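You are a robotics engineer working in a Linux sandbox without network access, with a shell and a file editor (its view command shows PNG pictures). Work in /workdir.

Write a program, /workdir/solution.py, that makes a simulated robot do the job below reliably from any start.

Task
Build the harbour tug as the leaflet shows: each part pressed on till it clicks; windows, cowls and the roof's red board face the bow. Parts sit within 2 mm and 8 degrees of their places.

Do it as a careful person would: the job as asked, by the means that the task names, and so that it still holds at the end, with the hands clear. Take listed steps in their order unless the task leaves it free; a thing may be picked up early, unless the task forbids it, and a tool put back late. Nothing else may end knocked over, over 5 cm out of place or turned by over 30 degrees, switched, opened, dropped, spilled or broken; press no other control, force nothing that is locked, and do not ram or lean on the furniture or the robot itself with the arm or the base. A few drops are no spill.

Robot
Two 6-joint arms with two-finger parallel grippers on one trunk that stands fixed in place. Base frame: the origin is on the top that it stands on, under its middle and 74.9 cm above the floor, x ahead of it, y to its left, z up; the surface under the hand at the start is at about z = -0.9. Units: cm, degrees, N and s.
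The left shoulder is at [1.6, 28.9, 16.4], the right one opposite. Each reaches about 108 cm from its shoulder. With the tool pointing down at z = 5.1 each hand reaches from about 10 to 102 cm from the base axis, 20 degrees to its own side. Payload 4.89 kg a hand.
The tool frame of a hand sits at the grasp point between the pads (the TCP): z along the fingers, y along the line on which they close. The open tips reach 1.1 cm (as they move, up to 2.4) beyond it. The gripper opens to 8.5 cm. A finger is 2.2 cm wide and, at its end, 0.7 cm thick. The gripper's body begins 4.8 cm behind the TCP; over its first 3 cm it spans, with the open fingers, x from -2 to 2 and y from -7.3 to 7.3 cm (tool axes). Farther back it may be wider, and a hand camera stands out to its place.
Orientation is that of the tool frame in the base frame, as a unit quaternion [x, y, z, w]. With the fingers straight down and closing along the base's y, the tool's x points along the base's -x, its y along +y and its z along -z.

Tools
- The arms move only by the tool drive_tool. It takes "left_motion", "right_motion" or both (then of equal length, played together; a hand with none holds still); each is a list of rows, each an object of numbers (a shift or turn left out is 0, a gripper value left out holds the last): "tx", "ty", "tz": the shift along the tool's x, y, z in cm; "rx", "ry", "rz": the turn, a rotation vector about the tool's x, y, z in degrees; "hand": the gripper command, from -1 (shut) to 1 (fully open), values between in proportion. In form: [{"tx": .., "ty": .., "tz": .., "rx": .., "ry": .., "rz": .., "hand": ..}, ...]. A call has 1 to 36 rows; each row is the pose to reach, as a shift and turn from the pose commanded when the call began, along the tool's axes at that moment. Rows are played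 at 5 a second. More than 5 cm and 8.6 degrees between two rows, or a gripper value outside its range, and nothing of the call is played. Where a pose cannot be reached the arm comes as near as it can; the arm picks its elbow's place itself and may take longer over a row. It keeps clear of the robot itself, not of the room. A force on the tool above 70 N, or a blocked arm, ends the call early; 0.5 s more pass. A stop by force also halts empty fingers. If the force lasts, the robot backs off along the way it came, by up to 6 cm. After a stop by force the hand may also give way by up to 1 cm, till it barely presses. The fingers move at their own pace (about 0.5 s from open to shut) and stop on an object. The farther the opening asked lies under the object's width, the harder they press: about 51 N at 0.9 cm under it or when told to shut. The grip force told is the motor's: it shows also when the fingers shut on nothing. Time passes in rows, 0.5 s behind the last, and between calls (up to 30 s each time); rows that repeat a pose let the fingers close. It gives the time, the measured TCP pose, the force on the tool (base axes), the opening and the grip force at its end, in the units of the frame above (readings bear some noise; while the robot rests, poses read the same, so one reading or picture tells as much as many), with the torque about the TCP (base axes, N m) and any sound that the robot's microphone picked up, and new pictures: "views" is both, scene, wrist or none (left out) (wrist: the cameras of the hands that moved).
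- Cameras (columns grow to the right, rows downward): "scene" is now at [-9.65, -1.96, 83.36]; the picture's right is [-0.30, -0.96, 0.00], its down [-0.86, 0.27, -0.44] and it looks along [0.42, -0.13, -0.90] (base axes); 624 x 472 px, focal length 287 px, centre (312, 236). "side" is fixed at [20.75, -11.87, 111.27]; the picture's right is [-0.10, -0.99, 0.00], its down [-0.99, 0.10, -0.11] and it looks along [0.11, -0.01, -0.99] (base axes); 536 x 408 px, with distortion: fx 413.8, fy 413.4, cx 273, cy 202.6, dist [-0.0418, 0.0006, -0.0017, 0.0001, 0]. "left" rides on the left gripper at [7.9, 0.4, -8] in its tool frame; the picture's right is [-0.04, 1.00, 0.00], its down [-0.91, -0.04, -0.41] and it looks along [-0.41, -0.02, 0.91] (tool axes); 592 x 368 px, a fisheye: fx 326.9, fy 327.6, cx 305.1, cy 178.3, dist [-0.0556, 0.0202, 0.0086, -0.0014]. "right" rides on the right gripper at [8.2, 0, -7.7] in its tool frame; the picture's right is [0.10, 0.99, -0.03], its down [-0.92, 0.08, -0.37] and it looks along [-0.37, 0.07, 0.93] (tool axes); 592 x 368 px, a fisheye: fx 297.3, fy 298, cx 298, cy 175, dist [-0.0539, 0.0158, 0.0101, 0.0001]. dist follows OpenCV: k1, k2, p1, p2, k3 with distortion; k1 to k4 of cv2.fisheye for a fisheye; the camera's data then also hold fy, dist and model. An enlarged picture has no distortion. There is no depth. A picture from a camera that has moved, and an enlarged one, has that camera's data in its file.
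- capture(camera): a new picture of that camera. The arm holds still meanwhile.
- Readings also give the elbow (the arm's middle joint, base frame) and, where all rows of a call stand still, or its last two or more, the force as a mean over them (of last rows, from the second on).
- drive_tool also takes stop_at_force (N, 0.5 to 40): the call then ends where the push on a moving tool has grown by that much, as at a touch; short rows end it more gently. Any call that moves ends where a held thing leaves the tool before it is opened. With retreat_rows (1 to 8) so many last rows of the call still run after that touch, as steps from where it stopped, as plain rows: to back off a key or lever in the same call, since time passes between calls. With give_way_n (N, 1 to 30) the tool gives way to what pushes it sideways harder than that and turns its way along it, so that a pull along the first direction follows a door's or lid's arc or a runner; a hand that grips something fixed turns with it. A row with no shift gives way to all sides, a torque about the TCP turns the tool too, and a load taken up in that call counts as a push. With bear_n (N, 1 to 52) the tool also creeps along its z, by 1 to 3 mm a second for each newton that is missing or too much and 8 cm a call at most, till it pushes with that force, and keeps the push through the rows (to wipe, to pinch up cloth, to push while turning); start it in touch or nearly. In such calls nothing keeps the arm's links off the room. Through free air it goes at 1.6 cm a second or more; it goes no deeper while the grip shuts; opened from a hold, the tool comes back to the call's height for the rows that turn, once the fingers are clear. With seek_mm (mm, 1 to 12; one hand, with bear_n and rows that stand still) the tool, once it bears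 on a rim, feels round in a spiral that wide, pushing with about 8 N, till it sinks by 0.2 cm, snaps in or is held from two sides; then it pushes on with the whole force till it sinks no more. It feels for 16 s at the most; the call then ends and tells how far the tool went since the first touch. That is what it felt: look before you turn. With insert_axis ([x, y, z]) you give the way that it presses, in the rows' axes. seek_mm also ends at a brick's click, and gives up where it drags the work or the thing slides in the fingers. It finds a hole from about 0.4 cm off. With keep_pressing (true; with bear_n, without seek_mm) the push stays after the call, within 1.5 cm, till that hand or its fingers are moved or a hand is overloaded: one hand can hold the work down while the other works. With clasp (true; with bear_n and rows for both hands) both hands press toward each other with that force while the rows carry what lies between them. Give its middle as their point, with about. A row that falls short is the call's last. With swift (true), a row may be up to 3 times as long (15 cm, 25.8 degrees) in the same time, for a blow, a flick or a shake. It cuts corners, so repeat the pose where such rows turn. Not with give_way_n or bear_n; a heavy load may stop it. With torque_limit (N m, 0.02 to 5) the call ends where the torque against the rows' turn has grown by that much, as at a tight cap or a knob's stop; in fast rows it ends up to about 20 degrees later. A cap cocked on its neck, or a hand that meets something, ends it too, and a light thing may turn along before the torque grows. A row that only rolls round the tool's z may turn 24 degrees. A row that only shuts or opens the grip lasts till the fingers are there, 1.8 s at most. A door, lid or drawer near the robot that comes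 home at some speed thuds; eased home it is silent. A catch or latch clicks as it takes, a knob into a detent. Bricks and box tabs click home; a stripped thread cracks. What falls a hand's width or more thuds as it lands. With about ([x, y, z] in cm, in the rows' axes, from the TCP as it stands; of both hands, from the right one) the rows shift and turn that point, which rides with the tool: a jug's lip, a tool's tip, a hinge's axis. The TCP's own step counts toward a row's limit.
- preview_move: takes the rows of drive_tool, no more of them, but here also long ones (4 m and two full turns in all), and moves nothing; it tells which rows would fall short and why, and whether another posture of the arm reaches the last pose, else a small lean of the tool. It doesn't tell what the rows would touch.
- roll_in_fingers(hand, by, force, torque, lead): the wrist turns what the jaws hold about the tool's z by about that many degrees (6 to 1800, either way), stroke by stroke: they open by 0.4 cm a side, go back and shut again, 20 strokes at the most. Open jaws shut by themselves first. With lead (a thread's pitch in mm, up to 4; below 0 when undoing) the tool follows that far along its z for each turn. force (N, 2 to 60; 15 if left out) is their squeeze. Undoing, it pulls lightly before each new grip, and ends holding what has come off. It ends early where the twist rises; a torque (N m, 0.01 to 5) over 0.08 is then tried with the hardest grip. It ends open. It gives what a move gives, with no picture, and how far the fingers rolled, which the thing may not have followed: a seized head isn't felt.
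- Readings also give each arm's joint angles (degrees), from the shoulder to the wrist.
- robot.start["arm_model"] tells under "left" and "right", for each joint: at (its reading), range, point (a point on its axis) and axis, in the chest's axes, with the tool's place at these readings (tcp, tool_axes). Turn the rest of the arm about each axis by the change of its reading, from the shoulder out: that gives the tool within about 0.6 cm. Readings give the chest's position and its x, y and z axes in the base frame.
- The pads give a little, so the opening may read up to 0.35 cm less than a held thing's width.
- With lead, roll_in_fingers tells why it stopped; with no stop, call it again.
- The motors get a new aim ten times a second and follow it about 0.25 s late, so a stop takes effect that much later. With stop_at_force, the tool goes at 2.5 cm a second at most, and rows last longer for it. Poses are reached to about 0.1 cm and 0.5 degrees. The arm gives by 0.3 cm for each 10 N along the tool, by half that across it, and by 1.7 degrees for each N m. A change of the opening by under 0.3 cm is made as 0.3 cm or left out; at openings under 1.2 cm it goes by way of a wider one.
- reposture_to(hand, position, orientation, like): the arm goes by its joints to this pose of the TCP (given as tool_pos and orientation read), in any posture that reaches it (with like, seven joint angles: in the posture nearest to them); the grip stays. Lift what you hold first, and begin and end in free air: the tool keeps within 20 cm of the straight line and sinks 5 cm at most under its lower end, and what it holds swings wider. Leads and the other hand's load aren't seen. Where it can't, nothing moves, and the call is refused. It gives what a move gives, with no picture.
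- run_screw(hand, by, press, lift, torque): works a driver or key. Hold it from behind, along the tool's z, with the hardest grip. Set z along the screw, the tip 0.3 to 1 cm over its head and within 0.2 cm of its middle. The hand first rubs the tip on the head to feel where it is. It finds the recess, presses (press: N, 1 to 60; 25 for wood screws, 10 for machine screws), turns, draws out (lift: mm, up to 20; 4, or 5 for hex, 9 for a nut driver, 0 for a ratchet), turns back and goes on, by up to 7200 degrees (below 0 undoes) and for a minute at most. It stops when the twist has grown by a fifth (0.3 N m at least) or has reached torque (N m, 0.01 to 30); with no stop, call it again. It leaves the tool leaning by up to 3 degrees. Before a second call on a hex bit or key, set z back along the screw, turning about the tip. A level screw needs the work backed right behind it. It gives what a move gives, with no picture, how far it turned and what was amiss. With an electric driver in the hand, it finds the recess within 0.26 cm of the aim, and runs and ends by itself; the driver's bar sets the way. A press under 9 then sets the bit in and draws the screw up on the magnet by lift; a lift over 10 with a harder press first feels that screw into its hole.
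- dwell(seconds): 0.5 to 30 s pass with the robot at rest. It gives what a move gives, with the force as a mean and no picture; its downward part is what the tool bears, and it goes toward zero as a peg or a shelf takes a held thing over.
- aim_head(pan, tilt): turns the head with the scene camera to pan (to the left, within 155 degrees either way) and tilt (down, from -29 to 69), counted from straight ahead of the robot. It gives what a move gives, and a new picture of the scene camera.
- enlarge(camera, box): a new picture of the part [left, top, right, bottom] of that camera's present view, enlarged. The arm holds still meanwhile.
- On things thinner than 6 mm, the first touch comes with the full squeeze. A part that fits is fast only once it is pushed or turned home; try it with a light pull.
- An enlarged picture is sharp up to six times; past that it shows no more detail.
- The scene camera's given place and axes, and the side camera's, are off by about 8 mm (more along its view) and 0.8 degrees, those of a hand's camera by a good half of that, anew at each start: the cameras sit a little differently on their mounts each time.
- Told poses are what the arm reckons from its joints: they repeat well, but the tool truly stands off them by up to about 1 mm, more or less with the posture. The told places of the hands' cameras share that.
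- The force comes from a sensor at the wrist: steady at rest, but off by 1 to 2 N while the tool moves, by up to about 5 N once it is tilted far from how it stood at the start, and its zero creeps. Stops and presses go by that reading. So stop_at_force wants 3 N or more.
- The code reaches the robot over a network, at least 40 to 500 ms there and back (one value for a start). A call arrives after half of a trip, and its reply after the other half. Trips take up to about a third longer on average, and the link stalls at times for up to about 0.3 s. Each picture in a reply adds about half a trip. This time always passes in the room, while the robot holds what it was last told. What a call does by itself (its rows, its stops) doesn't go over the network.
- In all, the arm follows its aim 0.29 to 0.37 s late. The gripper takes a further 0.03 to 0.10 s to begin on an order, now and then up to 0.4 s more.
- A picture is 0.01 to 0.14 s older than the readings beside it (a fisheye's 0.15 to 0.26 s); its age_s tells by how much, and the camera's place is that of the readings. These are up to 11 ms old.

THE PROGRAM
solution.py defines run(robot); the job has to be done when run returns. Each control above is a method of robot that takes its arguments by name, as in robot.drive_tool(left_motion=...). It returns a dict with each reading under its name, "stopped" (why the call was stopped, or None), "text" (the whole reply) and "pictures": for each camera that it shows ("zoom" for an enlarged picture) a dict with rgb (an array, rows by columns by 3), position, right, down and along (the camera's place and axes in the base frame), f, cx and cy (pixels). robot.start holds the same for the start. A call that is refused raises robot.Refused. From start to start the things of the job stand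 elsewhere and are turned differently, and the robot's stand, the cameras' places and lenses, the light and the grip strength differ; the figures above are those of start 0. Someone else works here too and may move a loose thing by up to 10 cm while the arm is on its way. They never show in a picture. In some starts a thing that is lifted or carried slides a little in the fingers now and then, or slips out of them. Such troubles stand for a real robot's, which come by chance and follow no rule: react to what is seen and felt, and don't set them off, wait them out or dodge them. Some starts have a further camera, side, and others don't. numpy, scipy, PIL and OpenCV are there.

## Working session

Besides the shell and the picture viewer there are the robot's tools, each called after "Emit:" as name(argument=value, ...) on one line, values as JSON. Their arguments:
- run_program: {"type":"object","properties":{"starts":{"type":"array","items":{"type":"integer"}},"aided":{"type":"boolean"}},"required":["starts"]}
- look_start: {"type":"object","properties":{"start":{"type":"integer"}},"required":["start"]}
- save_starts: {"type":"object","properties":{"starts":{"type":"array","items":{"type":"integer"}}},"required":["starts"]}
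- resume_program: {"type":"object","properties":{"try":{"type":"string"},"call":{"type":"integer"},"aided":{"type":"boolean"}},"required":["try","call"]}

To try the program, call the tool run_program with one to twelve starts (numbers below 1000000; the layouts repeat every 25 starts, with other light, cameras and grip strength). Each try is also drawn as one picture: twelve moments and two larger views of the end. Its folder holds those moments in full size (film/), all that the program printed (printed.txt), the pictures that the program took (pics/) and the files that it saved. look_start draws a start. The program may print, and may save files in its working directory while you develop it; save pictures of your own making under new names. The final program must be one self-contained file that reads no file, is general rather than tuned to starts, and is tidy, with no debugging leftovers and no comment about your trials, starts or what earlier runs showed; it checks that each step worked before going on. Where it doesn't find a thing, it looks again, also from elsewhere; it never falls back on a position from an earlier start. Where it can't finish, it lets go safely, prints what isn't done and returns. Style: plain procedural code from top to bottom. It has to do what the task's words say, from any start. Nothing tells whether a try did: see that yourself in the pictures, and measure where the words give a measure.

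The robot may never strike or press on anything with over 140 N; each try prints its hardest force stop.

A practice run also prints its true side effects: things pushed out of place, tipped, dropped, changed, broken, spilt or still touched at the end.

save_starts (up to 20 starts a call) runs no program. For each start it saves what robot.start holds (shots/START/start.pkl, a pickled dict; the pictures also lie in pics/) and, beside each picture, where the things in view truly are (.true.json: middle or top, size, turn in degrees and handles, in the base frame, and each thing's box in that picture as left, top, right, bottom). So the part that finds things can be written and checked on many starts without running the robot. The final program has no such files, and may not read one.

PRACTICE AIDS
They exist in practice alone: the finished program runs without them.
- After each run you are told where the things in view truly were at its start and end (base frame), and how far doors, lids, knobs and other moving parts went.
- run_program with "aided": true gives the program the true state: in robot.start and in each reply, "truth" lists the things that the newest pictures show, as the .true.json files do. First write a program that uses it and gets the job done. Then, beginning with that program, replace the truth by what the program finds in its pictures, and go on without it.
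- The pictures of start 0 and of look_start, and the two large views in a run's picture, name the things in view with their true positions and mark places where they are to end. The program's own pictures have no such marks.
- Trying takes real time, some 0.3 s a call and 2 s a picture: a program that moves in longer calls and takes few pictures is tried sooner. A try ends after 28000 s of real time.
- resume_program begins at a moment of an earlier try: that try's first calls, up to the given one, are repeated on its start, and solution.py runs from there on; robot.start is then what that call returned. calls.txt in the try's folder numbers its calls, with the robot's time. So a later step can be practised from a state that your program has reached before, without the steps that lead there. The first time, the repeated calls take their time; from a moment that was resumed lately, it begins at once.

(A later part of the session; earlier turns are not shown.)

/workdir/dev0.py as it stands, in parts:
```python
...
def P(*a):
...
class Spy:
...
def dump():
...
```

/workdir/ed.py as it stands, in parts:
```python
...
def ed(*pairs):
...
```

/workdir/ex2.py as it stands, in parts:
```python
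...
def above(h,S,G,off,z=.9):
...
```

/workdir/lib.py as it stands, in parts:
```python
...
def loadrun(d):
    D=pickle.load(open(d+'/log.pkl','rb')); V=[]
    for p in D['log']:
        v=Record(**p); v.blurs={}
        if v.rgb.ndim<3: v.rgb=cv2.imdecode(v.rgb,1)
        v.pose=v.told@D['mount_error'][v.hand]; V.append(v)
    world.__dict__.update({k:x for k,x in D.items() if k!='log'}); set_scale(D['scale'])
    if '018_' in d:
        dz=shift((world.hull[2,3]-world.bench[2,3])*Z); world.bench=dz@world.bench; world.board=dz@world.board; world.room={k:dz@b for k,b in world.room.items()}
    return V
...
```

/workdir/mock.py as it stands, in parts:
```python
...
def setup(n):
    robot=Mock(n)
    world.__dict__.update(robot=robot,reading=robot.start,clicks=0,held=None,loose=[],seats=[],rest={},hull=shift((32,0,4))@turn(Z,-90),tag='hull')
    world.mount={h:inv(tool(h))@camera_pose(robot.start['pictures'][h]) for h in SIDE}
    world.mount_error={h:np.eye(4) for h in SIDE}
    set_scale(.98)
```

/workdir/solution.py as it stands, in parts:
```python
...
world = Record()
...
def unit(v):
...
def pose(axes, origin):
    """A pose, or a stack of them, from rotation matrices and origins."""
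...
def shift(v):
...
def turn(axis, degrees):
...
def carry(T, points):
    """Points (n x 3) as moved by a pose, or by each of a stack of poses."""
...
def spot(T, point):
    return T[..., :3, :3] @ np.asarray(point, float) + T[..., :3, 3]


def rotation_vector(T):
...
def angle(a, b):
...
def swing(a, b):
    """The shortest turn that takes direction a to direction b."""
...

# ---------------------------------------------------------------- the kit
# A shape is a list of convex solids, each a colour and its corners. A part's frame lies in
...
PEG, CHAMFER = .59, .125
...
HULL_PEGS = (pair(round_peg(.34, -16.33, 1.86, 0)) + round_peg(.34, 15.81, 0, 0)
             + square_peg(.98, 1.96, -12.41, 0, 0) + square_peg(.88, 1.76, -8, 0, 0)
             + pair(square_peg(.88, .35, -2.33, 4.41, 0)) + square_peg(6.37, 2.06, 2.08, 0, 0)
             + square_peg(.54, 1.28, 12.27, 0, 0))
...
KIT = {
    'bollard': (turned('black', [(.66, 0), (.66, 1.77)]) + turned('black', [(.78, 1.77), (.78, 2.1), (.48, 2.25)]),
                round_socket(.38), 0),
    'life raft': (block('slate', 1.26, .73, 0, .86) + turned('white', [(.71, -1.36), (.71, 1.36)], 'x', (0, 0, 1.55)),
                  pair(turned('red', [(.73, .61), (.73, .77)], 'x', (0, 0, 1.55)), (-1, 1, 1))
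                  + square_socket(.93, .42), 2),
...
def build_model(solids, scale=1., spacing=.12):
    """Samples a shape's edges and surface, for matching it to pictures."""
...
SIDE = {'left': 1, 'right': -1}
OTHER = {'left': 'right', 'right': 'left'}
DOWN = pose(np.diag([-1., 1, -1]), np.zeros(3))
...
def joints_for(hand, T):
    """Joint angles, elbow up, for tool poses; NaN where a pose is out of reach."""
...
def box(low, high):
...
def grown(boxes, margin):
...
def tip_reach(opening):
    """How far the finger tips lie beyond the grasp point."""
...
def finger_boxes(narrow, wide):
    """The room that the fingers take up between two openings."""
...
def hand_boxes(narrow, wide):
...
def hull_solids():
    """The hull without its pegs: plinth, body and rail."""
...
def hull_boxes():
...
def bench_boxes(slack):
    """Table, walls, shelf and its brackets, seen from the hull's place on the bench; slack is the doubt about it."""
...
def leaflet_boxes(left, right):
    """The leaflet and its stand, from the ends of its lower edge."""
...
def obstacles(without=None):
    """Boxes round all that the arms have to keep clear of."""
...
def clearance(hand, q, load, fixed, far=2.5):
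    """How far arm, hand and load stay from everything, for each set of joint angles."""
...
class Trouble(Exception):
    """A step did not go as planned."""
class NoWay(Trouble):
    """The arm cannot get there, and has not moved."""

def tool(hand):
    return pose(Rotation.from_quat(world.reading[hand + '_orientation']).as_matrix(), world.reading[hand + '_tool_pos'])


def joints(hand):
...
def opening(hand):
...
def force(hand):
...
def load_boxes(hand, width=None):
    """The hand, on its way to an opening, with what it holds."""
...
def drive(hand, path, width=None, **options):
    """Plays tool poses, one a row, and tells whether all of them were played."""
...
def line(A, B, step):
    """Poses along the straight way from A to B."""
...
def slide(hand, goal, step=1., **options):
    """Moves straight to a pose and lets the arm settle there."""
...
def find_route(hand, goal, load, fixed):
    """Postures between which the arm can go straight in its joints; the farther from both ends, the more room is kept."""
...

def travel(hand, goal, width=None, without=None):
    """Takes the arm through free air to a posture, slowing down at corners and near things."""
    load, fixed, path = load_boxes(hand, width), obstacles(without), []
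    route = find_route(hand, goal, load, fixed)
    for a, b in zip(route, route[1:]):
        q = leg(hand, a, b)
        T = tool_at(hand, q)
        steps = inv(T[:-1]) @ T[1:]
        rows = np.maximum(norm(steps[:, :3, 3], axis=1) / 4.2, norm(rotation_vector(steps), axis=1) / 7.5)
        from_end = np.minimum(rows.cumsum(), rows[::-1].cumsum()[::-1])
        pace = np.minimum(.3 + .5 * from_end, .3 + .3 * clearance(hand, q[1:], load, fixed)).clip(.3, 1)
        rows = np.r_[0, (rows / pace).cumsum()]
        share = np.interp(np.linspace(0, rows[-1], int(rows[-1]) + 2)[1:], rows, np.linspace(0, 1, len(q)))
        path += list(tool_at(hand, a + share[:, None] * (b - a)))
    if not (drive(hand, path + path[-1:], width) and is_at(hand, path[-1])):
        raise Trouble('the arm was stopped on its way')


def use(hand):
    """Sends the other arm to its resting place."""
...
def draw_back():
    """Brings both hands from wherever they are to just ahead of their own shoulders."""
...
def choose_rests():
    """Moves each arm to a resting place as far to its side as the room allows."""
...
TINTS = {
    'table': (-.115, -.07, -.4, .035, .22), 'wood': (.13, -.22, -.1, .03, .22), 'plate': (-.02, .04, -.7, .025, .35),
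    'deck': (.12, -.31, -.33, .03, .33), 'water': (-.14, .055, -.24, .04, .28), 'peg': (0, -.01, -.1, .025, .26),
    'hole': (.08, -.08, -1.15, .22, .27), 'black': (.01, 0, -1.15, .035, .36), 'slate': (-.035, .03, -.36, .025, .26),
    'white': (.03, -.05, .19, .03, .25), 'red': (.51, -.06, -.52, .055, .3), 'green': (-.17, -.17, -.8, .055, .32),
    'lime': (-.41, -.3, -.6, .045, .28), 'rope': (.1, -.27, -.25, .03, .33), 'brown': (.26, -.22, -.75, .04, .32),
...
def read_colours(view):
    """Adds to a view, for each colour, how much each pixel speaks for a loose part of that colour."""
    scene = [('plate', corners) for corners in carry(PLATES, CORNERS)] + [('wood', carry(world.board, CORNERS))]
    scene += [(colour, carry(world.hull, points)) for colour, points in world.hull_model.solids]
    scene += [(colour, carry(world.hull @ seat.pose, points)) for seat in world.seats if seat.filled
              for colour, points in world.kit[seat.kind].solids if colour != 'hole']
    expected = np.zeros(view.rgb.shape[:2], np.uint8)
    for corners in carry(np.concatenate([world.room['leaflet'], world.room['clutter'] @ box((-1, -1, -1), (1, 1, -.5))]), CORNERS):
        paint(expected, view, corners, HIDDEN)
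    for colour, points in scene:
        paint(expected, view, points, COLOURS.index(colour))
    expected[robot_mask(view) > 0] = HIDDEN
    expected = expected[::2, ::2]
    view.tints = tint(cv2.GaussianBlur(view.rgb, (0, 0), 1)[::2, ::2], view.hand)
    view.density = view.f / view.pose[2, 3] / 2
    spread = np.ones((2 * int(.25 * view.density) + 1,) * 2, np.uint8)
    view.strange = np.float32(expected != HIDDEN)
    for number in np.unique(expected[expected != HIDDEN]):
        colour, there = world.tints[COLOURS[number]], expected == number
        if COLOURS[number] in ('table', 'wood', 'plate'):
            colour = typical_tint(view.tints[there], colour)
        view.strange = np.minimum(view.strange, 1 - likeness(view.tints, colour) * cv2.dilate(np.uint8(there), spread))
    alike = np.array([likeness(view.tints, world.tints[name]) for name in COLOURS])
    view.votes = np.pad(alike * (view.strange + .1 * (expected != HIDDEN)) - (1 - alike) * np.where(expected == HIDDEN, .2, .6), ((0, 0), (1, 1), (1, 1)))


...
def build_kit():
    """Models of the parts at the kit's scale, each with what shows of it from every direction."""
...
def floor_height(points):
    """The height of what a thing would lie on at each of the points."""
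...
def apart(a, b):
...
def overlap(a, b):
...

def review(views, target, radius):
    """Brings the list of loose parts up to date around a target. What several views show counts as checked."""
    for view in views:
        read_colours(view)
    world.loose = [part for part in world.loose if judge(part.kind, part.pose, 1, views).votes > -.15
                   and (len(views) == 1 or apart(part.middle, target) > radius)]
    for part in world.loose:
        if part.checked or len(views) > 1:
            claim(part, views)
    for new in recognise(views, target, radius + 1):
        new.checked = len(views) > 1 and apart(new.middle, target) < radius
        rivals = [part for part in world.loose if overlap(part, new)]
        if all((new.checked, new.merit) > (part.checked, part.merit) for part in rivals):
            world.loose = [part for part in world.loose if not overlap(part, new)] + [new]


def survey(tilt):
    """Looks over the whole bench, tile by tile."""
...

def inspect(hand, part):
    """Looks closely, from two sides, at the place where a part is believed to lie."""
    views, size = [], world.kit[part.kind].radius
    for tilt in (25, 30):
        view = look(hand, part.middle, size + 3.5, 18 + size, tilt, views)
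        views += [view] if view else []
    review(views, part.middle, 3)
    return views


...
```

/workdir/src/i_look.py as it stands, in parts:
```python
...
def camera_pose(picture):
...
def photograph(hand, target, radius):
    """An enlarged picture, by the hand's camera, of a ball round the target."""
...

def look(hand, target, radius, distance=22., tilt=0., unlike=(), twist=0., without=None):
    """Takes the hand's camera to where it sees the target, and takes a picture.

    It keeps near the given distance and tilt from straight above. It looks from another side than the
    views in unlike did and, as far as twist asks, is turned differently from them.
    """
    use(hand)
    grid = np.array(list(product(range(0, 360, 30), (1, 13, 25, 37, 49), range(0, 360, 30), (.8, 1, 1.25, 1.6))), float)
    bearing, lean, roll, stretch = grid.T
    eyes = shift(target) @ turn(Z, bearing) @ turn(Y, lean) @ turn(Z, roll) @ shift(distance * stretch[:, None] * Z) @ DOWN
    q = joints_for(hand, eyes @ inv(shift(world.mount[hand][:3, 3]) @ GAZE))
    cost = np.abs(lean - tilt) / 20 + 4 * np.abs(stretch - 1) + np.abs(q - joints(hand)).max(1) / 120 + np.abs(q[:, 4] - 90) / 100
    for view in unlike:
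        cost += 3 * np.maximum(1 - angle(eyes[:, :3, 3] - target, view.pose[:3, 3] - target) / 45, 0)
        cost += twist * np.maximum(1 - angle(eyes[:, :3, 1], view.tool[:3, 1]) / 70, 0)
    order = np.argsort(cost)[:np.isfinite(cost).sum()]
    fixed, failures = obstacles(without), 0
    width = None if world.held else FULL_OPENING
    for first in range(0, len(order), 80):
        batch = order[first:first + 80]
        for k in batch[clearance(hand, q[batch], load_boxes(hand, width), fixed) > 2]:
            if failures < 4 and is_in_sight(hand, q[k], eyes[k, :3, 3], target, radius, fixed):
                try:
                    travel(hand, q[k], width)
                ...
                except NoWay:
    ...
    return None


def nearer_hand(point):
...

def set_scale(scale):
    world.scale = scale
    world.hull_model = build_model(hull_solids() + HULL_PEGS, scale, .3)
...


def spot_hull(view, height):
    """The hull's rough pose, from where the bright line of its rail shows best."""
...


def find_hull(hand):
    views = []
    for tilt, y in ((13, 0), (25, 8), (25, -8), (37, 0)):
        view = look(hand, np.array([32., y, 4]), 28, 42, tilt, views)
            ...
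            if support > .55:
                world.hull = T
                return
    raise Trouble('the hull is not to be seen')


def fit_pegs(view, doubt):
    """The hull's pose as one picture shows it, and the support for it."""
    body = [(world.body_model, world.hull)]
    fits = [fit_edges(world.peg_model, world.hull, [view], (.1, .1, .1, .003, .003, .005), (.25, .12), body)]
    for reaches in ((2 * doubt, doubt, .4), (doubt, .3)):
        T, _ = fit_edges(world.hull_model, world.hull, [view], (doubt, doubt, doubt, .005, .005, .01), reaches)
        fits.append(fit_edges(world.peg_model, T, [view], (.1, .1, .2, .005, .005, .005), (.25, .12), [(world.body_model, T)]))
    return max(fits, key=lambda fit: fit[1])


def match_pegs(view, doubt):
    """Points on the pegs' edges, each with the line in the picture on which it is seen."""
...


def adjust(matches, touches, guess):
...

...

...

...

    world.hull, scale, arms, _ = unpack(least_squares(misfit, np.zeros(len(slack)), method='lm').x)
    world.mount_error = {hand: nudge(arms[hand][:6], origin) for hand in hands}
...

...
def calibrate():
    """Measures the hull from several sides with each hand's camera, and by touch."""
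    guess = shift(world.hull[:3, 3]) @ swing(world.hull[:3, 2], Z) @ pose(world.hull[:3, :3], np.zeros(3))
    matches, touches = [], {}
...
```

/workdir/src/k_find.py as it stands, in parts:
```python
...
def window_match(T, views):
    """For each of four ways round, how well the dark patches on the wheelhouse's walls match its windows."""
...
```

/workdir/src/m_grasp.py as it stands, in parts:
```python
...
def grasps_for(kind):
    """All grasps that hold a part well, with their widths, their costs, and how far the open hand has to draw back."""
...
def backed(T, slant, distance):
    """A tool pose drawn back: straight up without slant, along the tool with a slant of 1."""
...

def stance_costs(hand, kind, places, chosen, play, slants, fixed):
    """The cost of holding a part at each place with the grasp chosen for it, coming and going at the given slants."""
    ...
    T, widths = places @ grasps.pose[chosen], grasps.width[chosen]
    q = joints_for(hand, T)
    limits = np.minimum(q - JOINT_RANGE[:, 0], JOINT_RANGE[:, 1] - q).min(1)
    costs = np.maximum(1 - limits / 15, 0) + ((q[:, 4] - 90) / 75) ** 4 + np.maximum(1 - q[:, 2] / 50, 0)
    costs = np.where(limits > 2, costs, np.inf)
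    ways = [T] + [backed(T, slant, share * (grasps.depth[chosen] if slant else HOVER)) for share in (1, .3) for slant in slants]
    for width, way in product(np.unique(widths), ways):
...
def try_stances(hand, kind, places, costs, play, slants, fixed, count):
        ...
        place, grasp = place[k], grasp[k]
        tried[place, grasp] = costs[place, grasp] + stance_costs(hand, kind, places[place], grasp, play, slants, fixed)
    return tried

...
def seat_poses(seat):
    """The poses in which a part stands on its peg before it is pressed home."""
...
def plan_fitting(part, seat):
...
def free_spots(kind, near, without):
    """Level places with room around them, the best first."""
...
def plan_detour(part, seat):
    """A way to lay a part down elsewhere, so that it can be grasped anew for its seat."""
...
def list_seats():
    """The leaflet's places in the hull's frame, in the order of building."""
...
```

```bash
cd /workdir && export OMP_NUM_THREADS=1 && cp -r src keep/src_a && cat > /tmp/e.py <<'E'
import sys; sys.path.insert(0,'/workdir')
from ed import *
ed(("def set_scale(","def spot_hull("), '''def model_boat():
    """Models of the boat as far as it is built: all of it, its body, and the pegs and parts that stand on the body."""
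    fittings = HULL_PEGS + [(colour, points + seat.pose[:3, 3] / world.scale) for seat in world.seats if seat.filled
                            for colour, points in KIT[seat.kind][0] + KIT[seat.kind][1] if colour != 'hole']
    world.hull_model = build_model(hull_solids() + fittings, world.scale, .3)
    world.body_model = build_model(hull_solids(), world.scale, 5)
    world.peg_model = build_model(fittings, world.scale)
    world.hull_boxes = hull_boxes()


def hand_cover(view):
    """What hides things from a hand's camera: the fingers, and the part between them."""
    faces = inv(finger_boxes(view.opening, view.opening))[:, :3]
    planes = np.concatenate([faces, -faces], 1).reshape(-1, 4) - (0, 0, 0, 1)
    cover = [(Record(planes=planes, first_plane=np.arange(0, len(planes), 6)), view.tool)]
    if world.held and world.held.hand == view.hand:
        cover.append((world.kit[world.held.kind], view.tool @ world.held.pose))
    return cover


''',
("def fit_pegs(","def match_pegs("),'''def fit_pegs(view, doubt):
    """The hull's pose as one picture shows it, and the support for it."""
    fits, cover = [], hand_cover(view)
    for reaches in ((), (doubt, .3), (2 * doubt, doubt, .4)):
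        T, _ = fit_edges(world.hull_model, world.hull, [view], (doubt, doubt, doubt, .005, .005, .03 * doubt), reaches, cover)
        fits.append(fit_edges(world.peg_model, T, [view], (.1, .1, .2, .005, .005, .005), (.25, .12), cover + [(world.body_model, T)]))
    return max(fits, key=lambda fit: fit[1])


''',
"""    world.hull, scale, arms, _ = unpack""","""    world.hull, world.scale, arms, _ = unpack""",
"    set_scale(scale)\n","    model_boat()\n",
"""    scene += [(colour, carry(world.hull @ seat.pose, points)) for seat in world.seats if seat.filled
              for colour, points in world.kit[seat.kind].solids if colour != 'hole']
""","",
("def travel(","    route = find_route("),'''def travel(hand, goal, width=None):
    """Takes the arm through free air to a posture, slowing down at corners and near things."""
    load, fixed, path = load_boxes(hand, width), obstacles(), []
    if width is not None and clearance(hand, joints(hand)[None], load, fixed)[0] < .3:
        travel(hand, goal)
        drive(hand, [tool(hand)], width)
        return
''',
"unlike=(), twist=0., without=None):","unlike=(), twist=0.):",
"fixed, failures = obstacles(without), 0","fixed, failures = obstacles(), 0",
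("def stance_costs(","    q = joints_for(hand, T)\n    limits"),'''def stance_costs(hand, kind, places, grasps, play, slants, fixed):
    """The cost of holding a part at each place with the grasp given for it, coming and going at the given slants."""
    T = places @ grasps.pose
    widths, depths = np.broadcast_to(grasps.width, len(T)), np.broadcast_to(grasps.depth, len(T))
''',
"(grasps.depth[chosen] if slant else HOVER)","(depths if slant else HOVER)",
"""        tried[place, grasp] = costs[place, grasp] + stance_costs(hand, kind, places[place], grasp, play, slants, fixed)
""","""        chosen = Record(**{name: values[grasp] for name, values in vars(grasps_for(kind)).items()})
        tried[place, grasp] = costs[place, grasp] + stance_costs(hand, kind, places[place], chosen, play, slants, fixed)
""",
)
E
python /tmp/e.py
cat >> src/i_look.py <<'E'
def track_hull(hand):
    """Measures anew where the hull stands."""
    known = world.hull
    for _ in range(3):
        views = [view for view in (look(hand, spot(world.hull, x * X), 9, 27, 13) for x in (-8, 8)) if view]
        if views:
            T = levelled(max((fit_pegs(view, .9) for view in views), key=lambda fit: fit[1])[0], known)
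            T, support = fit_edges(world.peg_model, T, views, (.2, .2, .02, 1e-4, 1e-4, .01), (.3, .15), [(world.body_model, T)])
            if support > .5:
                world.hull = levelled(T, known)
                return
        world.hull = levelled(find_hull(hand), known)
    raise Trouble('the hull cannot be measured')


E
cat > /tmp/e.py <<'E'
import sys; sys.path.insert(0,'/workdir')
from ed import *
ed("""                world.hull = T
                return
""","""                return T
""",
"def find_hull(hand):\n",'def find_hull(hand):\n    """The hull\'s rough pose, as seen from high above."""\n',
"# ---------------------------------------------------------------- the kit",'''def levelled(T, like):
    """A pose with the height and the lean of another."""
    return pose((swing(T[:3, 2], like[:3, 2]) @ T)[:3, :3], (*T[:2, 3], like[2, 3]))


# ---------------------------------------------------------------- the kit''',
"guess = shift(world.hull[:3, 3]) @ swing(world.hull[:3, 2], Z) @ pose(world.hull[:3, :3], np.zeros(3))","guess = levelled(world.hull, shift(world.hull[:3, 3]))",
("def inspect(",None),'''def scan(point):
    """Looks over the bench around a point, from high above."""
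    hand = nearer_hand(point)
    view = look(hand, point, 15, 38) or look(OTHER[hand], point, 15, 38)
    if view:
        review([view], point, 18)


def turn_windows(hand, part, views):
    """Looks at the wheelhouse from more sides until it is plain where its windows are."""
    for tilt in (37, 45, 45, 37):
        views += filter(None, [look(hand, part.middle, 6, 21, tilt, views[-3:])])
        match = window_match(part.pose, views)
        if np.diff(np.sort(match))[-1] > .7:
            break
    part.pose = part.pose @ turn(Z, 90 * match.argmax())


def inspect(part):
    """Looks closely, from two sides, at the place where a part is believed to lie, and gives the parts seen there."""
    views, size = [], world.kit[part.kind].radius
    for hand, tilt in product(sorted(SIDE, key=lambda hand: hand != nearer_hand(part.middle)), (25, 30)):
        if len(views) < 2:
            views += filter(None, [look(hand, part.middle, size + 3.5, 18 + size, tilt, views)])
    if len(views) < 2:
        forget(part)
        return []
    review(views, part.middle, 3)
    found = [new for new in world.loose if apart(new.middle, part.middle) < 3 and new.support > .58]
    for new in found:
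        if new.kind == 'wheelhouse':
            turn_windows(views[-1].hand, new, views)
    return found


def locate(seat):
    """A loose part for a seat, just inspected. Where there is none, it looks around, and then over the whole bench."""
    home = spot(world.hull, seat.pose[:3, 3])
    for tilt in (25, 13, 37, None):
        for _ in range(5):
            parts = [part for part in world.loose if part.kind == seat.kind]
            parts = parts or [part for part in world.loose if not part.checked and is_surplus(part)]
            if not parts:
                break
            part = max(parts, key=lambda part: min(part.belief, .4) - apart(part.middle, home) / 1000)
            found = [new for new in inspect(part) if new.kind == seat.kind]
            if found:
                return min(found, key=lambda new: apart(new.middle, part.middle))
            if part.kind == seat.kind:
                scan(part.middle)
        if tilt:
            survey(tilt)
    raise GiveUp(f'the {seat.kind} is not to be found')


''',
"def review(",'''def forget(part):
    world.loose = [other for other in world.loose if other is not part]


def is_surplus(part):
    """Whether there are enough better sightings of its kind."""
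    better = sum(other.kind == part.kind and other.belief > part.belief for other in world.loose)
    return better >= sum(seat.kind == part.kind and not seat.filled for seat in world.seats)


def review(''',
"""if not overlap(part, new)] + [new]
""","""if not overlap(part, new)] + [new]
    world.loose = [part for part in world.loose if part.belief > .33 or not is_surplus(part)]
""",
"def tool(hand):",'''class GiveUp(Exception):
    """The job cannot be finished."""


def tool(hand):''',
)
E
python /tmp/e.py
cat > src/n_work.py <<'E'
# ---------------------------------------------------------------- handling the parts

ON_PEG = .42
PRESS_ASIDE = {'deckhouse': -1.18, 'cowl': -.9}


def approach(hand, goal, slow):
    """Moves straight to a pose, the last stretch slowly, and tells whether nothing was touched on the way."""
    way = tool(hand)[:3, 3] - goal[:3, 3]
    near = shift(min(slow, norm(way)) * unit(way)) @ goal
    return drive(hand, [*line(tool(hand), near, .45), *line(near, goal, .12), goal], stop_at_force=4)


def bear_down(hand, newtons, **options):
    """Pushes straight down with a force."""
    drive(hand, [tool(hand)] * 3, bear_n=float(np.clip(newtons, 1, 52)), insert_axis=(-tool(hand)[2, :3]).tolist(), **options)


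def is_holding():
    return abs(opening(world.held.hand) + .12 - world.held.width) < .3


def let_go(slant=1):
    """Opens the fingers a little and draws back. The part is then loose where it was held."""
    held, T = world.held, tool(world.held.hand)
    part = Record(kind=held.kind, pose=T @ held.pose, middle=spot(T @ held.pose, world.kit[held.kind].middle),
                  belief=1, merit=0, checked=False)
    world.held = None
    world.loose.append(part)
    drive(held.hand, [T], held.width + RELEASE_PLAY)
    slide(held.hand, backed(T, slant, held.depth), .6)
    return part


def pick_up(part, plan):
    """Takes a last look at a part from just above, grasps it and lifts it."""
    hand, model = plan.hand, world.kit[part.kind]
    height = plan.depth if plan.slant else HOVER
    use(hand)
    travel(hand, joints_for(hand, backed(plan.source @ plan.grasp, plan.slant, height)), plan.width + plan.play)
    view = photograph(hand, part.middle, model.radius + 1)
    source, support = fit_edges(model, plan.source, [view], (.15, .15, .04, .01, .01, .03), (.4, .2, .12), hand_cover(view))
    if support < .45 or apart(spot(source, model.middle), part.middle) > .6:
        raise Trouble(f'the {part.kind} is no longer where it was')
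    goal = source @ plan.grasp
    if not approach(hand, goal, .8):
        if norm(tool(hand)[:3, 3] - goal[:3, 3]) > .25:
            slide(hand, backed(goal, plan.slant, height))
            raise Trouble(f'something is in the way of grasping the {part.kind}')
        slide(hand, shift(.1 * Z) @ tool(hand))
    drive(hand, [tool(hand)] * 2, 0)
    off = (inv(tool(hand)) @ goal)[:3, 3] * (1, 0, 1)
    world.held = Record(hand=hand, kind=part.kind, pose=shift(off) @ inv(plan.grasp), width=plan.width, depth=plan.depth, source=source)
    forget(part)
    if not is_holding():
        let_go(plan.slant)
        raise Trouble(f'the grasp on the {part.kind} is not as planned')
    if not slide(hand, backed(goal, plan.slant, height), .6):
        raise Trouble(f'the {part.kind} could not be lifted')


def carry_to(places):
    """Takes the held part to just above that one of the places where it can best be let go, and gives that place."""
    held = world.held
    grasp = Record(pose=inv(held.pose), width=held.width, depth=held.depth)
    costs = stance_costs(held.hand, held.kind, places, grasp, RELEASE_PLAY, [0, 1], grown(obstacles(), -.1))
    if not np.isfinite(costs.min()):
        raise NoWay(f'the {held.kind} cannot be set down there as it is held')
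    place = places[costs.argmin()]
    travel(held.hand, joints_for(held.hand, shift(HOVER * Z) @ place @ grasp.pose))
    return place


def lay_down(place):
    """Lowers the held part until something touches, and lets it go."""
    hand = world.held.hand
    bottom = carry(place, world.kit[world.held.kind].corners)
    drop = (bottom[:, 2] - floor_height(bottom)).min()
    approach(hand, shift(-(drop + .2) * Z) @ place @ inv(world.held.pose), drop + 1)
    slide(hand, shift(.08 * Z) @ tool(hand))
    let_go()


def check_grip(view):
    """Corrects where the held part is believed to sit between the fingers."""
    held, model = world.held, world.kit[world.held.kind]
    own, fingers = Record(**{**vars(view), 'pose': inv(view.tool) @ view.pose}), [(hand_cover(view)[0][0], np.eye(4))]
    kept, support = fit_edges(model, held.pose, [own], (.05, .02, .05, .01, .02, .01), (.2, .1), fingers)
    slid, slid_support = fit_edges(model, held.pose, [own], (.4, .02, .4, .01, .15, .01), (.9, .5, .2, .1), fingers)
    if slid_support > max(support + .12, .55):
        held.pose = slid
    elif support > .5:
        held.pose = shift((spot(kept, model.middle) - spot(held.pose, model.middle)) * (1, 0, 1)) @ held.pose


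def aim_at(seat, target):
    """Takes the held part over its seat, looks at both, and gives the pose in which the part would be home."""
    hand, way_round = world.held.hand, inv(world.hull) @ target
    travel(hand, joints_for(hand, shift(HOVER * Z) @ target @ inv(world.held.pose)))
    for has_tracked in (False, True):
        view = photograph(hand, target[:3, 3] + (HOVER / 2 + .5) * Z, 7)
        if not is_holding():
            raise Trouble(f'the {seat.kind} has slipped')
        check_grip(view)
        hull, support = fit_edges(world.peg_model, world.hull, [view], (.08, .08, .04, 1e-4, 1e-4, .002), (.3, .12),
                                  hand_cover(view) + [(world.body_model, world.hull)])
        if support > .45 and norm((hull @ way_round - target)[:3, 3]) < .3:
            return shift(-LOOSE_HEIGHT * Z) @ hull @ way_round
        if has_tracked:
            return shift(-LOOSE_HEIGHT * Z) @ target
        track_hull(hand)
        target = carry_to(seat_poses(seat))
        way_round = inv(world.hull) @ target


def set_on_peg(home):
    """Lowers the held part onto its peg, feeling for the socket where it lands on top of the peg."""
    hand, kind, goal = world.held.hand, world.held.kind, home @ inv(world.held.pose)
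    slide(hand, shift((HOVER - .5) * Z) @ goal)
    if approach(hand, shift((PEG + .4) * Z) @ goal, .5):
        unloaded = force(hand)[2]
        approach(hand, shift(-.2 * Z) @ goal, 2)
        bear_down(hand, unloaded + 5)
        if tool(hand)[2, 3] - goal[2, 3] > ON_PEG:
            bear_down(hand, unloaded + 10, seek_mm=4)
        bear_down(hand, unloaded + 1.5)
    if tool(hand)[2, 3] - goal[2, 3] > ON_PEG:
        slide(hand, shift(HOVER * Z) @ goal, .6)
        raise Trouble(f'the {kind} did not go on its peg')


def press_stance(seat, top, hands):
    """A hand, and its pose, with the shut finger tips on top of a part."""
    home = world.hull @ seat.pose
    T = home @ shift(top + tip_reach(0) * Z) @ turn(Z, np.arange(0, 360, 90 if KIT[seat.kind][2] else 30)) @ DOWN
    fixed, stances = obstacles(), []
    for rank, hand in enumerate(hands):
        q = joints_for(hand, T)
        gaps = np.min([clearance(hand, joints_for(hand, shift(height * Z) @ T), hand_boxes(0, 0), fixed, .6) for height in (.6, HOVER)], 0)
        costs = np.where(gaps > .1, 2 * rank + np.abs(q - joints(hand)).max(1) / 100 - 3 * gaps, np.inf)
        stances.append((costs.min(), hand, T[costs.argmin()]))
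    cost, hand, T = min(stances, key=lambda stance: stance[0])
    if not np.isfinite(cost):
        raise Trouble(f'the {seat.kind} cannot be reached from above')
    return hand, T


def press_home(hand, part, seat, clicks):
    """Sees that a part stands on its peg, and presses on it, harder and harder, till it clicks."""
    model, aside = world.kit[seat.kind], PRESS_ASIDE.get(seat.kind, 0) * world.scale * X
    top = aside + model.skin[np.abs(model.skin - aside)[:, :2].max(1) < 1, 2].max() * Z
    hand, T = press_stance(seat, top, (hand, OTHER[hand]))
    use(hand)
    travel(hand, joints_for(hand, shift(3 * Z) @ T), 0)
    view = photograph(hand, part.middle, model.radius + 3)
    cover = hand_cover(view) + [(world.body_model, world.hull)]
    hull, support = fit_edges(world.peg_model, world.hull, [view], (.15, .15, .04, 1e-4, 1e-4, .003), (.4, .15), cover + [(model, part.pose)])
    seen, part_support = fit_edges(model, hull @ inv(world.hull) @ part.pose, [view], (.1, .1, .1, .05, .05, .03), (.3, .15), cover + [(world.peg_model, hull)])
    if support < .45 or apart(spot(hull, seat.pose[:3, 3]), spot(world.hull, seat.pose[:3, 3])) > .25:
        before = world.hull
        track_hull(hand)
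        T = world.hull @ inv(before) @ T
        travel(hand, joints_for(hand, shift(3 * Z) @ T), 0)
    elif part_support < .4:
        raise Trouble(f'the {seat.kind} does not stand on its peg')
    if world.clicks == clicks:
        approach(hand, shift(-.4 * Z) @ T, 1.4)
        for newtons in (4, 14, 26, 38, 50):
            if world.clicks == clicks and (newtons == 4 or -.3 < tool(hand)[2, 3] - T[2, 3] < ON_PEG):
                bear_down(hand, newtons)
        bear_down(hand, 4)
        slide(hand, shift(HOVER * Z) @ T)
    if world.clicks == clicks:
        raise Trouble(f'the {seat.kind} did not click')


def recover():
    """After a mishap, lays down what is still held, or looks for what was dropped."""
    held = world.held
    if not held:
        return
    drive(held.hand, [tool(held.hand)] * 3)
    if opening(held.hand) < .25:
        world.held = None
        scan(tool(held.hand)[:3, 3] * (1, 1, 0))
        return
    model = world.kit[held.kind]
    base = np.r_[spot(held.source, model.middle)[:2], carry(held.source, model.corners)[:, 2].min() - 1]
    places = [shift(point) @ turn(Z, yaw) @ shift(-base) @ held.source
              for point in free_spots(held.kind, base, None) for yaw in range(0, 360, 30)]
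    lay_down(carry_to(np.array(places)))


def fill(seat):
    """Fits a part to a seat. One that cannot be taken there in one grasp is first laid down in a better way."""
    for _ in range(8):
        try:
            recover()
            part = locate(seat)
            plan = plan_fitting(part, seat)
            if plan:
                pick_up(part, plan)
                home = aim_at(seat, plan.target)
                clicks = world.clicks
                set_on_peg(home)
                part = let_go()
                press_home(plan.hand, part, seat, clicks)
                forget(part)
                seat.filled = True
                model_boat()
                return
            plan = plan_detour(part, seat)
            if not plan:
                raise Trouble(f'there is no way to grasp the {seat.kind}')
            pick_up(part, plan)
            lay_down(carry_to(shift(.2 * Z) @ plan.target[None]))
        except Trouble as trouble:
            print(f'Trying again: {trouble}.')
    raise GiveUp(f'the {seat.kind} could not be fitted')


# ---------------------------------------------------------------- the job

def start_up(robot):
    """Finds the hull, from it the bench, and the true places of the cameras. Till then, the arms keep well away from all."""
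    vars(world).update(robot=robot, reading=robot.start, clicks=0, held=None, loose=[], seats=[], rest={}, grey={},
                       tints=dict(TINTS), scale=.98, hull=shift((32, 0, 4)) @ turn(Z, -90))
    world.mount = {hand: inv(tool(hand)) @ camera_pose(robot.start['pictures'][hand]) for hand in SIDE}
    world.mount_error = {hand: np.eye(4) for hand in SIDE}
    world.room = {'bench': shift((30, 0, 4)) @ bench_boxes(12), 'clutter': box([(0, -70, -2)], [(70, 70, 9)]),
                  'leaflet': leaflet_boxes(np.array([49., 40, 0]), np.array([49., -42, 0]))}
    model_boat()
    draw_back()
    world.hull = find_hull('left')
    place_bench()
    choose_rests()
    calibrate()
    place_bench()
    build_kit()
    world.seats = list_seats()


def place_bench():
    bench = world.bench = shift(world.hull[:3, 3]) @ turn(Z, np.degrees(np.arctan(world.hull[1, 1] / world.hull[0, 1])))
    world.room.update(bench=bench @ bench_boxes(0), clutter=bench @ box([(-30, 42, -5)], [(40, 80, 4)]),
                      leaflet=bench @ leaflet_boxes(np.array([20., 28, -5]), np.array([20., -29, -5])))


def run(robot):
    try:
        start_up(robot)
        survey(0)
        for seat in world.seats:
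            fill(seat)
        print('The tug is built.')
    except (GiveUp, Trouble, robot.Refused) as reason:
        missing = [seat.kind for seat in world.seats if not seat.filled]
        print(f'Not finished: {reason}. Not fitted: {", ".join(missing) or "all parts"}.')
    for step in (recover, lambda: use('left'), lambda: use('right')):
        try:
            step()
        except (Trouble, robot.Refused) as reason:
            print(f'The hands could not be cleared: {reason}.')
E
cat > dev1.py <<'E'


import traceback
_fe=fit_edges
def fit_edges(model,T,views,slack,reaches,others=()):
    U,s=_fe(model,T,views,slack,reaches,others); c=sys._getframe(1).f_code.co_name
    if c in('pick_up','check_grip','aim_at','press_home','track_hull','find_hull','sight_boat','check_seated'):
        at=model.middle if model not in [] and model is not world.peg_model else world.seat.pose[:3,3]
        P('   fit',c,'boat' if model is world.peg_model else 'part','sup %.2f'%s,'d',spot(U,at)-spot(T,at),'r',rotation_vector(U@inv(T)).round(1))
        LOG[-1].setdefault('fits',[]).append((c,'boat' if model is world.peg_model else next((k for k,m in getattr(world,'kit',{}).items() if m is model),None),T,U,s))
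    return U,s
def wrap(name,before=None,after=None):
    f=globals()[name]
    def wrapped(*a,**k):
        if before: before(*a,**k)
        try: r=f(*a,**k)
        except Trouble as e:
            if not hasattr(e,'said'): e.said=1; P('!! TROUBLE',name,e)
            raise
        if after: after(r,*a,**k)
        return r
    globals()[name]=wrapped
def show_plan(tag):
    def f(pl,part,*a,**k):
        if not pl: P('PLAN',tag,'none',part.kind,part.middle,part.pose[2,:3]); return
        a,b=pl.source@pl.grasp,pl.target@pl.grasp
        P('PLAN',tag,part.kind,part.middle,'up',part.pose[2,:3],'%s %d/%d%s c%.1f play %.1f slant %.1f w %.2f'%(pl.hand[0],angle(a[:3,2],-Z),angle(b[:3,2],-Z),'v' if b[2,0]<-.1 else '',pl.cost,pl.play,pl.slant,pl.width),'from',a[:3,3],'to',b[:3,3])
    return f
def seat_start(seat): world.seat=seat; P('=====SEAT',[s is seat for s in world.seats].index(True),seat.kind,'call',world.robot.n,'cpu',round(time.process_time()))
wrap('fill',seat_start)
wrap('plan_fitting',None,show_plan('fit')); wrap('plan_detour',None,show_plan('detour'))
wrap('inspect',None,lambda r,p:P('INSPECT',p.kind,p.middle,'->',[(f.kind,f.middle,round(f.support,2),round(float(f.votes),2)) for f in r]))
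wrap('survey',None,lambda r,t:P('SURVEY',len(world.loose),[(p.kind[:5],*p.middle[:2].round().astype(int).tolist(),int(100*p.belief)) for p in sorted(world.loose,key=lambda p:p.kind)]))
wrap('scan',None,lambda r,t:P('SCAN',t,[(p.kind[:5],*p.middle[:2].round().astype(int).tolist(),int(100*p.belief)) for p in world.loose if apart(p.middle,t)<18]))
wrap('set_on_peg',lambda home:P('GOAL',(home@inv(world.held.pose))[:3,3]))
wrap('press_stance',None,lambda r,*a:P('PRESSGOAL',r[1][:3,3]))
wrap('window_match',None,lambda r,*a:P('WINDOWS',r))
wrap('calibrate',None,lambda r:P('CAL',world.hull[:3,3],rotation_vector(world.hull),world.scale))
for n in('pick_up','aim_at','press_home','recover','lay_down','carry_to','locate'): wrap(n)
def _note(v,*a): LOG[-1].update(hull=world.hull,filled=sum(s.filled for s in world.seats),held=world.held and dict(vars(world.held)))
wrap('photograph',None,_note)
_run=run
def run(robot):
    try: _run(Spy(robot))
    except Exception: P(traceback.format_exc()); raise
    finally:
        P('END cpu',round(time.process_time())); dump()
E
cat > mk.sh <<'E'
#!/bin/bash
cd /workdir; (echo "import os; os.environ['OMP_NUM_THREADS']='1'"; cat src/[a-z]_*.py dev0.py dev1.py) > solution.py; python -m py_compile solution.py && python -m pyflakes solution.py 2>/dev/null | head
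E
chmod +x mk.sh; head -1 solution.py; ./mk.sh; sed -i "s/set_scale(D\['scale'\])/model_boat()/" lib.py; sed -i "s/set_scale(.98)/world.scale=.98; model_boat()/" mock.py; python t20.py '[1]'
```

```text
import os; os.environ["OMP_NUM_THREADS"]="1"; os.environ["OPENBLAS_NUM_THREADS"]="1"
1 8 bolla:l 34/52v c1.1 | bolla:DETOUR(86>86 0s)l 10/3 c2.8 | bolla:r 11/75 c1.6 | life :l 38/52v c0.5 | life :r 39/52 c0.1 | windl:r 41/59 c2.3 | hatch:r 0/0 c-2.3 | winch:l 0/0 c-2.8 | lifeb:l 7/7v c-1.7 | deckh:l 0/0 c-2.8 | cowl:l 37/52 c0.4 | red l:r 52/37v c1.2 | green:r 21/67 c2.4 | wheel:r 30/30 c-1.5 | smoke:DETOUR(90>89 1s)l 23/7v c0.3!/ | roof:r 22/22v c-0.6 | crown:l 0/0 c-1.4 | mast:l 25/67 c2.9 | beaco:r 13/75 c1.3
```

```bash
cd /workdir && sed -i "s/os.environ\['OMP_NUM_THREADS'\]='1'/os.environ['OMP_NUM_THREADS']=os.environ['OPENBLAS_NUM_THREADS']='1'/" mk.sh && ./mk.sh && head -2 solution.py
```

```text
import os; os.environ['OMP_NUM_THREADS']=os.environ['OPENBLAS_NUM_THREADS']='1'
"""Builds the harbour tug from its loose parts, step by step as the leaflet shows.
```

Emit:
run_program(starts=[0,41])

```text
start 0: the program ran to its end; ended at 2558 s after 1036 calls; force stops 0; side effects: none; picture: runs/019_start0/film.png
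truly, at the start (base frame, cm): deckhouse middle [45.8, -10.0, 1.6], turned 90.0 degrees; towing winch middle [44.0, 1.2, 1.5], turned -19.0 degrees; engine hatch middle [44.8, -21.5, 0.9], turned -90.0 degrees; lifeboat middle [16.0, 23.3, 0.2], turned -96.0 degrees; anchor windlass middle [41.8, -44.5, 0.9], turned 127.0 degrees; wheelhouse middle [18.6, -52.6, 0.7], turned 163.0 degrees; wheelhouse roof middle [48.1, -38.4, 0.8], turned 2.0 degrees; signal mast middle [55.9, 19.3, -0.4], turned 80.0 degrees; roof beacon middle [30.5, -48.5, 0.7], turned -158.0 degrees; smokestack middle [43.8, 30.2, 1.4], turned -85.0 degrees; smokestack crown middle [31.6, 28.2, 0.6], turned 159.0 degrees; bollard middle [20.8, 32.7, -0.2], turned -64.0 degrees; bollard middle [27.5, 20.8, 0.7], turned -72.0 degrees; bollard middle [49.8, -33.4, 0.7], turned -179.0 degrees; life raft middle [33.8, 19.6, 0.7], turned 85.0 degrees; life raft middle [25.1, -48.7, 0.7], turned 45.0 degrees
truly, at the end (base frame, cm): deckhouse middle [31.4, -12.1, 5.9], turned -90.0 degrees; towing winch middle [31.3, -2.0, 5.6], turned 90.0 degrees; engine hatch middle [31.2, 2.4, 5.0], turned -90.0 degrees; lifeboat middle [31.2, 2.4, 6.5], turned -90.0 degrees; anchor windlass middle [31.4, -22.3, 5.3], turned -90.0 degrees; wheelhouse middle [31.4, -16.7, 8.6], turned -90.0 degrees; wheelhouse roof middle [31.4, -16.7, 10.6], turned -90.0 degrees; signal mast middle [31.4, -15.2, 14.9], turned 91.0 degrees; roof beacon middle [31.4, -18.1, 12.1], turned -77.0 degrees; smokestack middle [31.4, -11.0, 9.2], turned 118.0 degrees; smokestack crown middle [31.4, -11.0, 11.5], turned -126.0 degrees; bollard middle [29.4, 6.3, 5.2], turned -151.0 degrees; bollard middle [33.1, 6.4, 5.2], turned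 -57.0 degrees; bollard middle [31.5, -25.9, 5.2], turned -116.0 degrees; life raft middle [35.7, -7.7, 5.3], turned 90.0 degrees; life raft middle [26.9, -7.7, 5.3], turned -90.0 degrees
Trying again: the cowl is no longer where it was.
Trying again: the beacon cannot be reached from above.
Trying again: the beacon is no longer where it was.
Trying again: the beacon did not go on its peg.
Trying again: the beacon cannot be reached from above.
Trying again: the beacon is no longer where it was.
Not finished: the beacon is not to be found. Not fitted: beacon.

start 41: the program ran to its end; ended at 699 s after 260 calls; force stops 0; side effects: none; picture: runs/019_start41/film.png
truly, at the start (base frame, cm): deckhouse middle [45.6, -2.7, 1.9], turned -74.0 degrees; towing winch middle [49.8, 22.5, 1.8], turned 65.0 degrees; engine hatch middle [48.8, -14.7, 1.2], turned 163.0 degrees; lifeboat middle [30.8, 22.7, 1.4], turned -47.0 degrees; anchor windlass middle [39.9, -47.5, 0.3], turned -169.0 degrees; wheelhouse middle [29.6, -42.5, 1.9], turned -150.0 degrees; wheelhouse roof middle [47.6, -48.1, 0.3], turned -178.0 degrees; signal mast middle [35.6, 32.9, 0.8], turned 68.0 degrees; roof beacon middle [20.1, -31.1, 0.2], turned 166.0 degrees; smokestack middle [45.4, 29.8, 1.7], turned -114.0 degrees; smokestack crown middle [48.4, 33.5, 0.9], turned -63.0 degrees; bollard middle [42.5, -24.0, 1.0], turned -136.0 degrees; bollard middle [22.1, 42.5, 0.2], turned 32.0 degrees; bollard middle [28.1, -34.3, 1.0], turned 155.0 degrees; life raft middle [31.7, 36.8, 1.0], turned 88.0 degrees; life raft middle [48.9, -22.3, 1.0], turned -58.0 degrees
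truly, at the end (base frame, cm): deckhouse middle [45.6, -2.7, 1.9], turned -74.0 degrees; towing winch middle [49.8, 22.5, 1.8], turned 65.0 degrees; engine hatch middle [48.8, -14.8, 1.2], turned 163.0 degrees; lifeboat middle [30.8, 22.7, 1.4], turned -47.0 degrees; anchor windlass middle [45.6, -55.5, 0.3], turned -165.0 degrees; wheelhouse middle [29.6, -42.5, 1.9], turned -150.0 degrees; wheelhouse roof middle [47.6, -48.1, 0.3], turned -178.0 degrees; signal mast middle [35.6, 32.9, 0.8], turned 68.0 degrees; roof beacon middle [20.1, -31.1, 0.2], turned 166.0 degrees; smokestack middle [45.3, 29.7, 1.7], turned -127.0 degrees; smokestack crown middle [48.4, 33.5, 0.9], turned -63.0 degrees; bollard middle [28.3, 12.0, 5.3], turned 153.0 degrees; bollard middle [31.8, 12.3, 5.3], turned -166.0 degrees; bollard middle [32.5, -18.3, 5.3], turned -1.0 degrees; life raft middle [26.9, -1.5, 5.3], turned -85.0 degrees; life raft middle [35.3, -0.8, 5.3], turned -85.0 degrees
Trying again: the grasp on the windlass is not as planned.
Trying again: there is no way to grasp the windlass.
Trying again: there is no way to grasp the windlass.
Trying again: there is no way to grasp the windlass.
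Trying again: there is no way to grasp the windlass.
Trying again: there is no way to grasp the windlass.
Trying again: there is no way to grasp the windlass.
Trying again: there is no way to grasp the windlass.
Not finished: the windlass could not be fitted. Not fitted: windlass, hatch, winch, lifeboat, deckhouse, cowl, cowl, red light, green light, wheelhouse, smokestack, roof, crown, mast, beacon.
```

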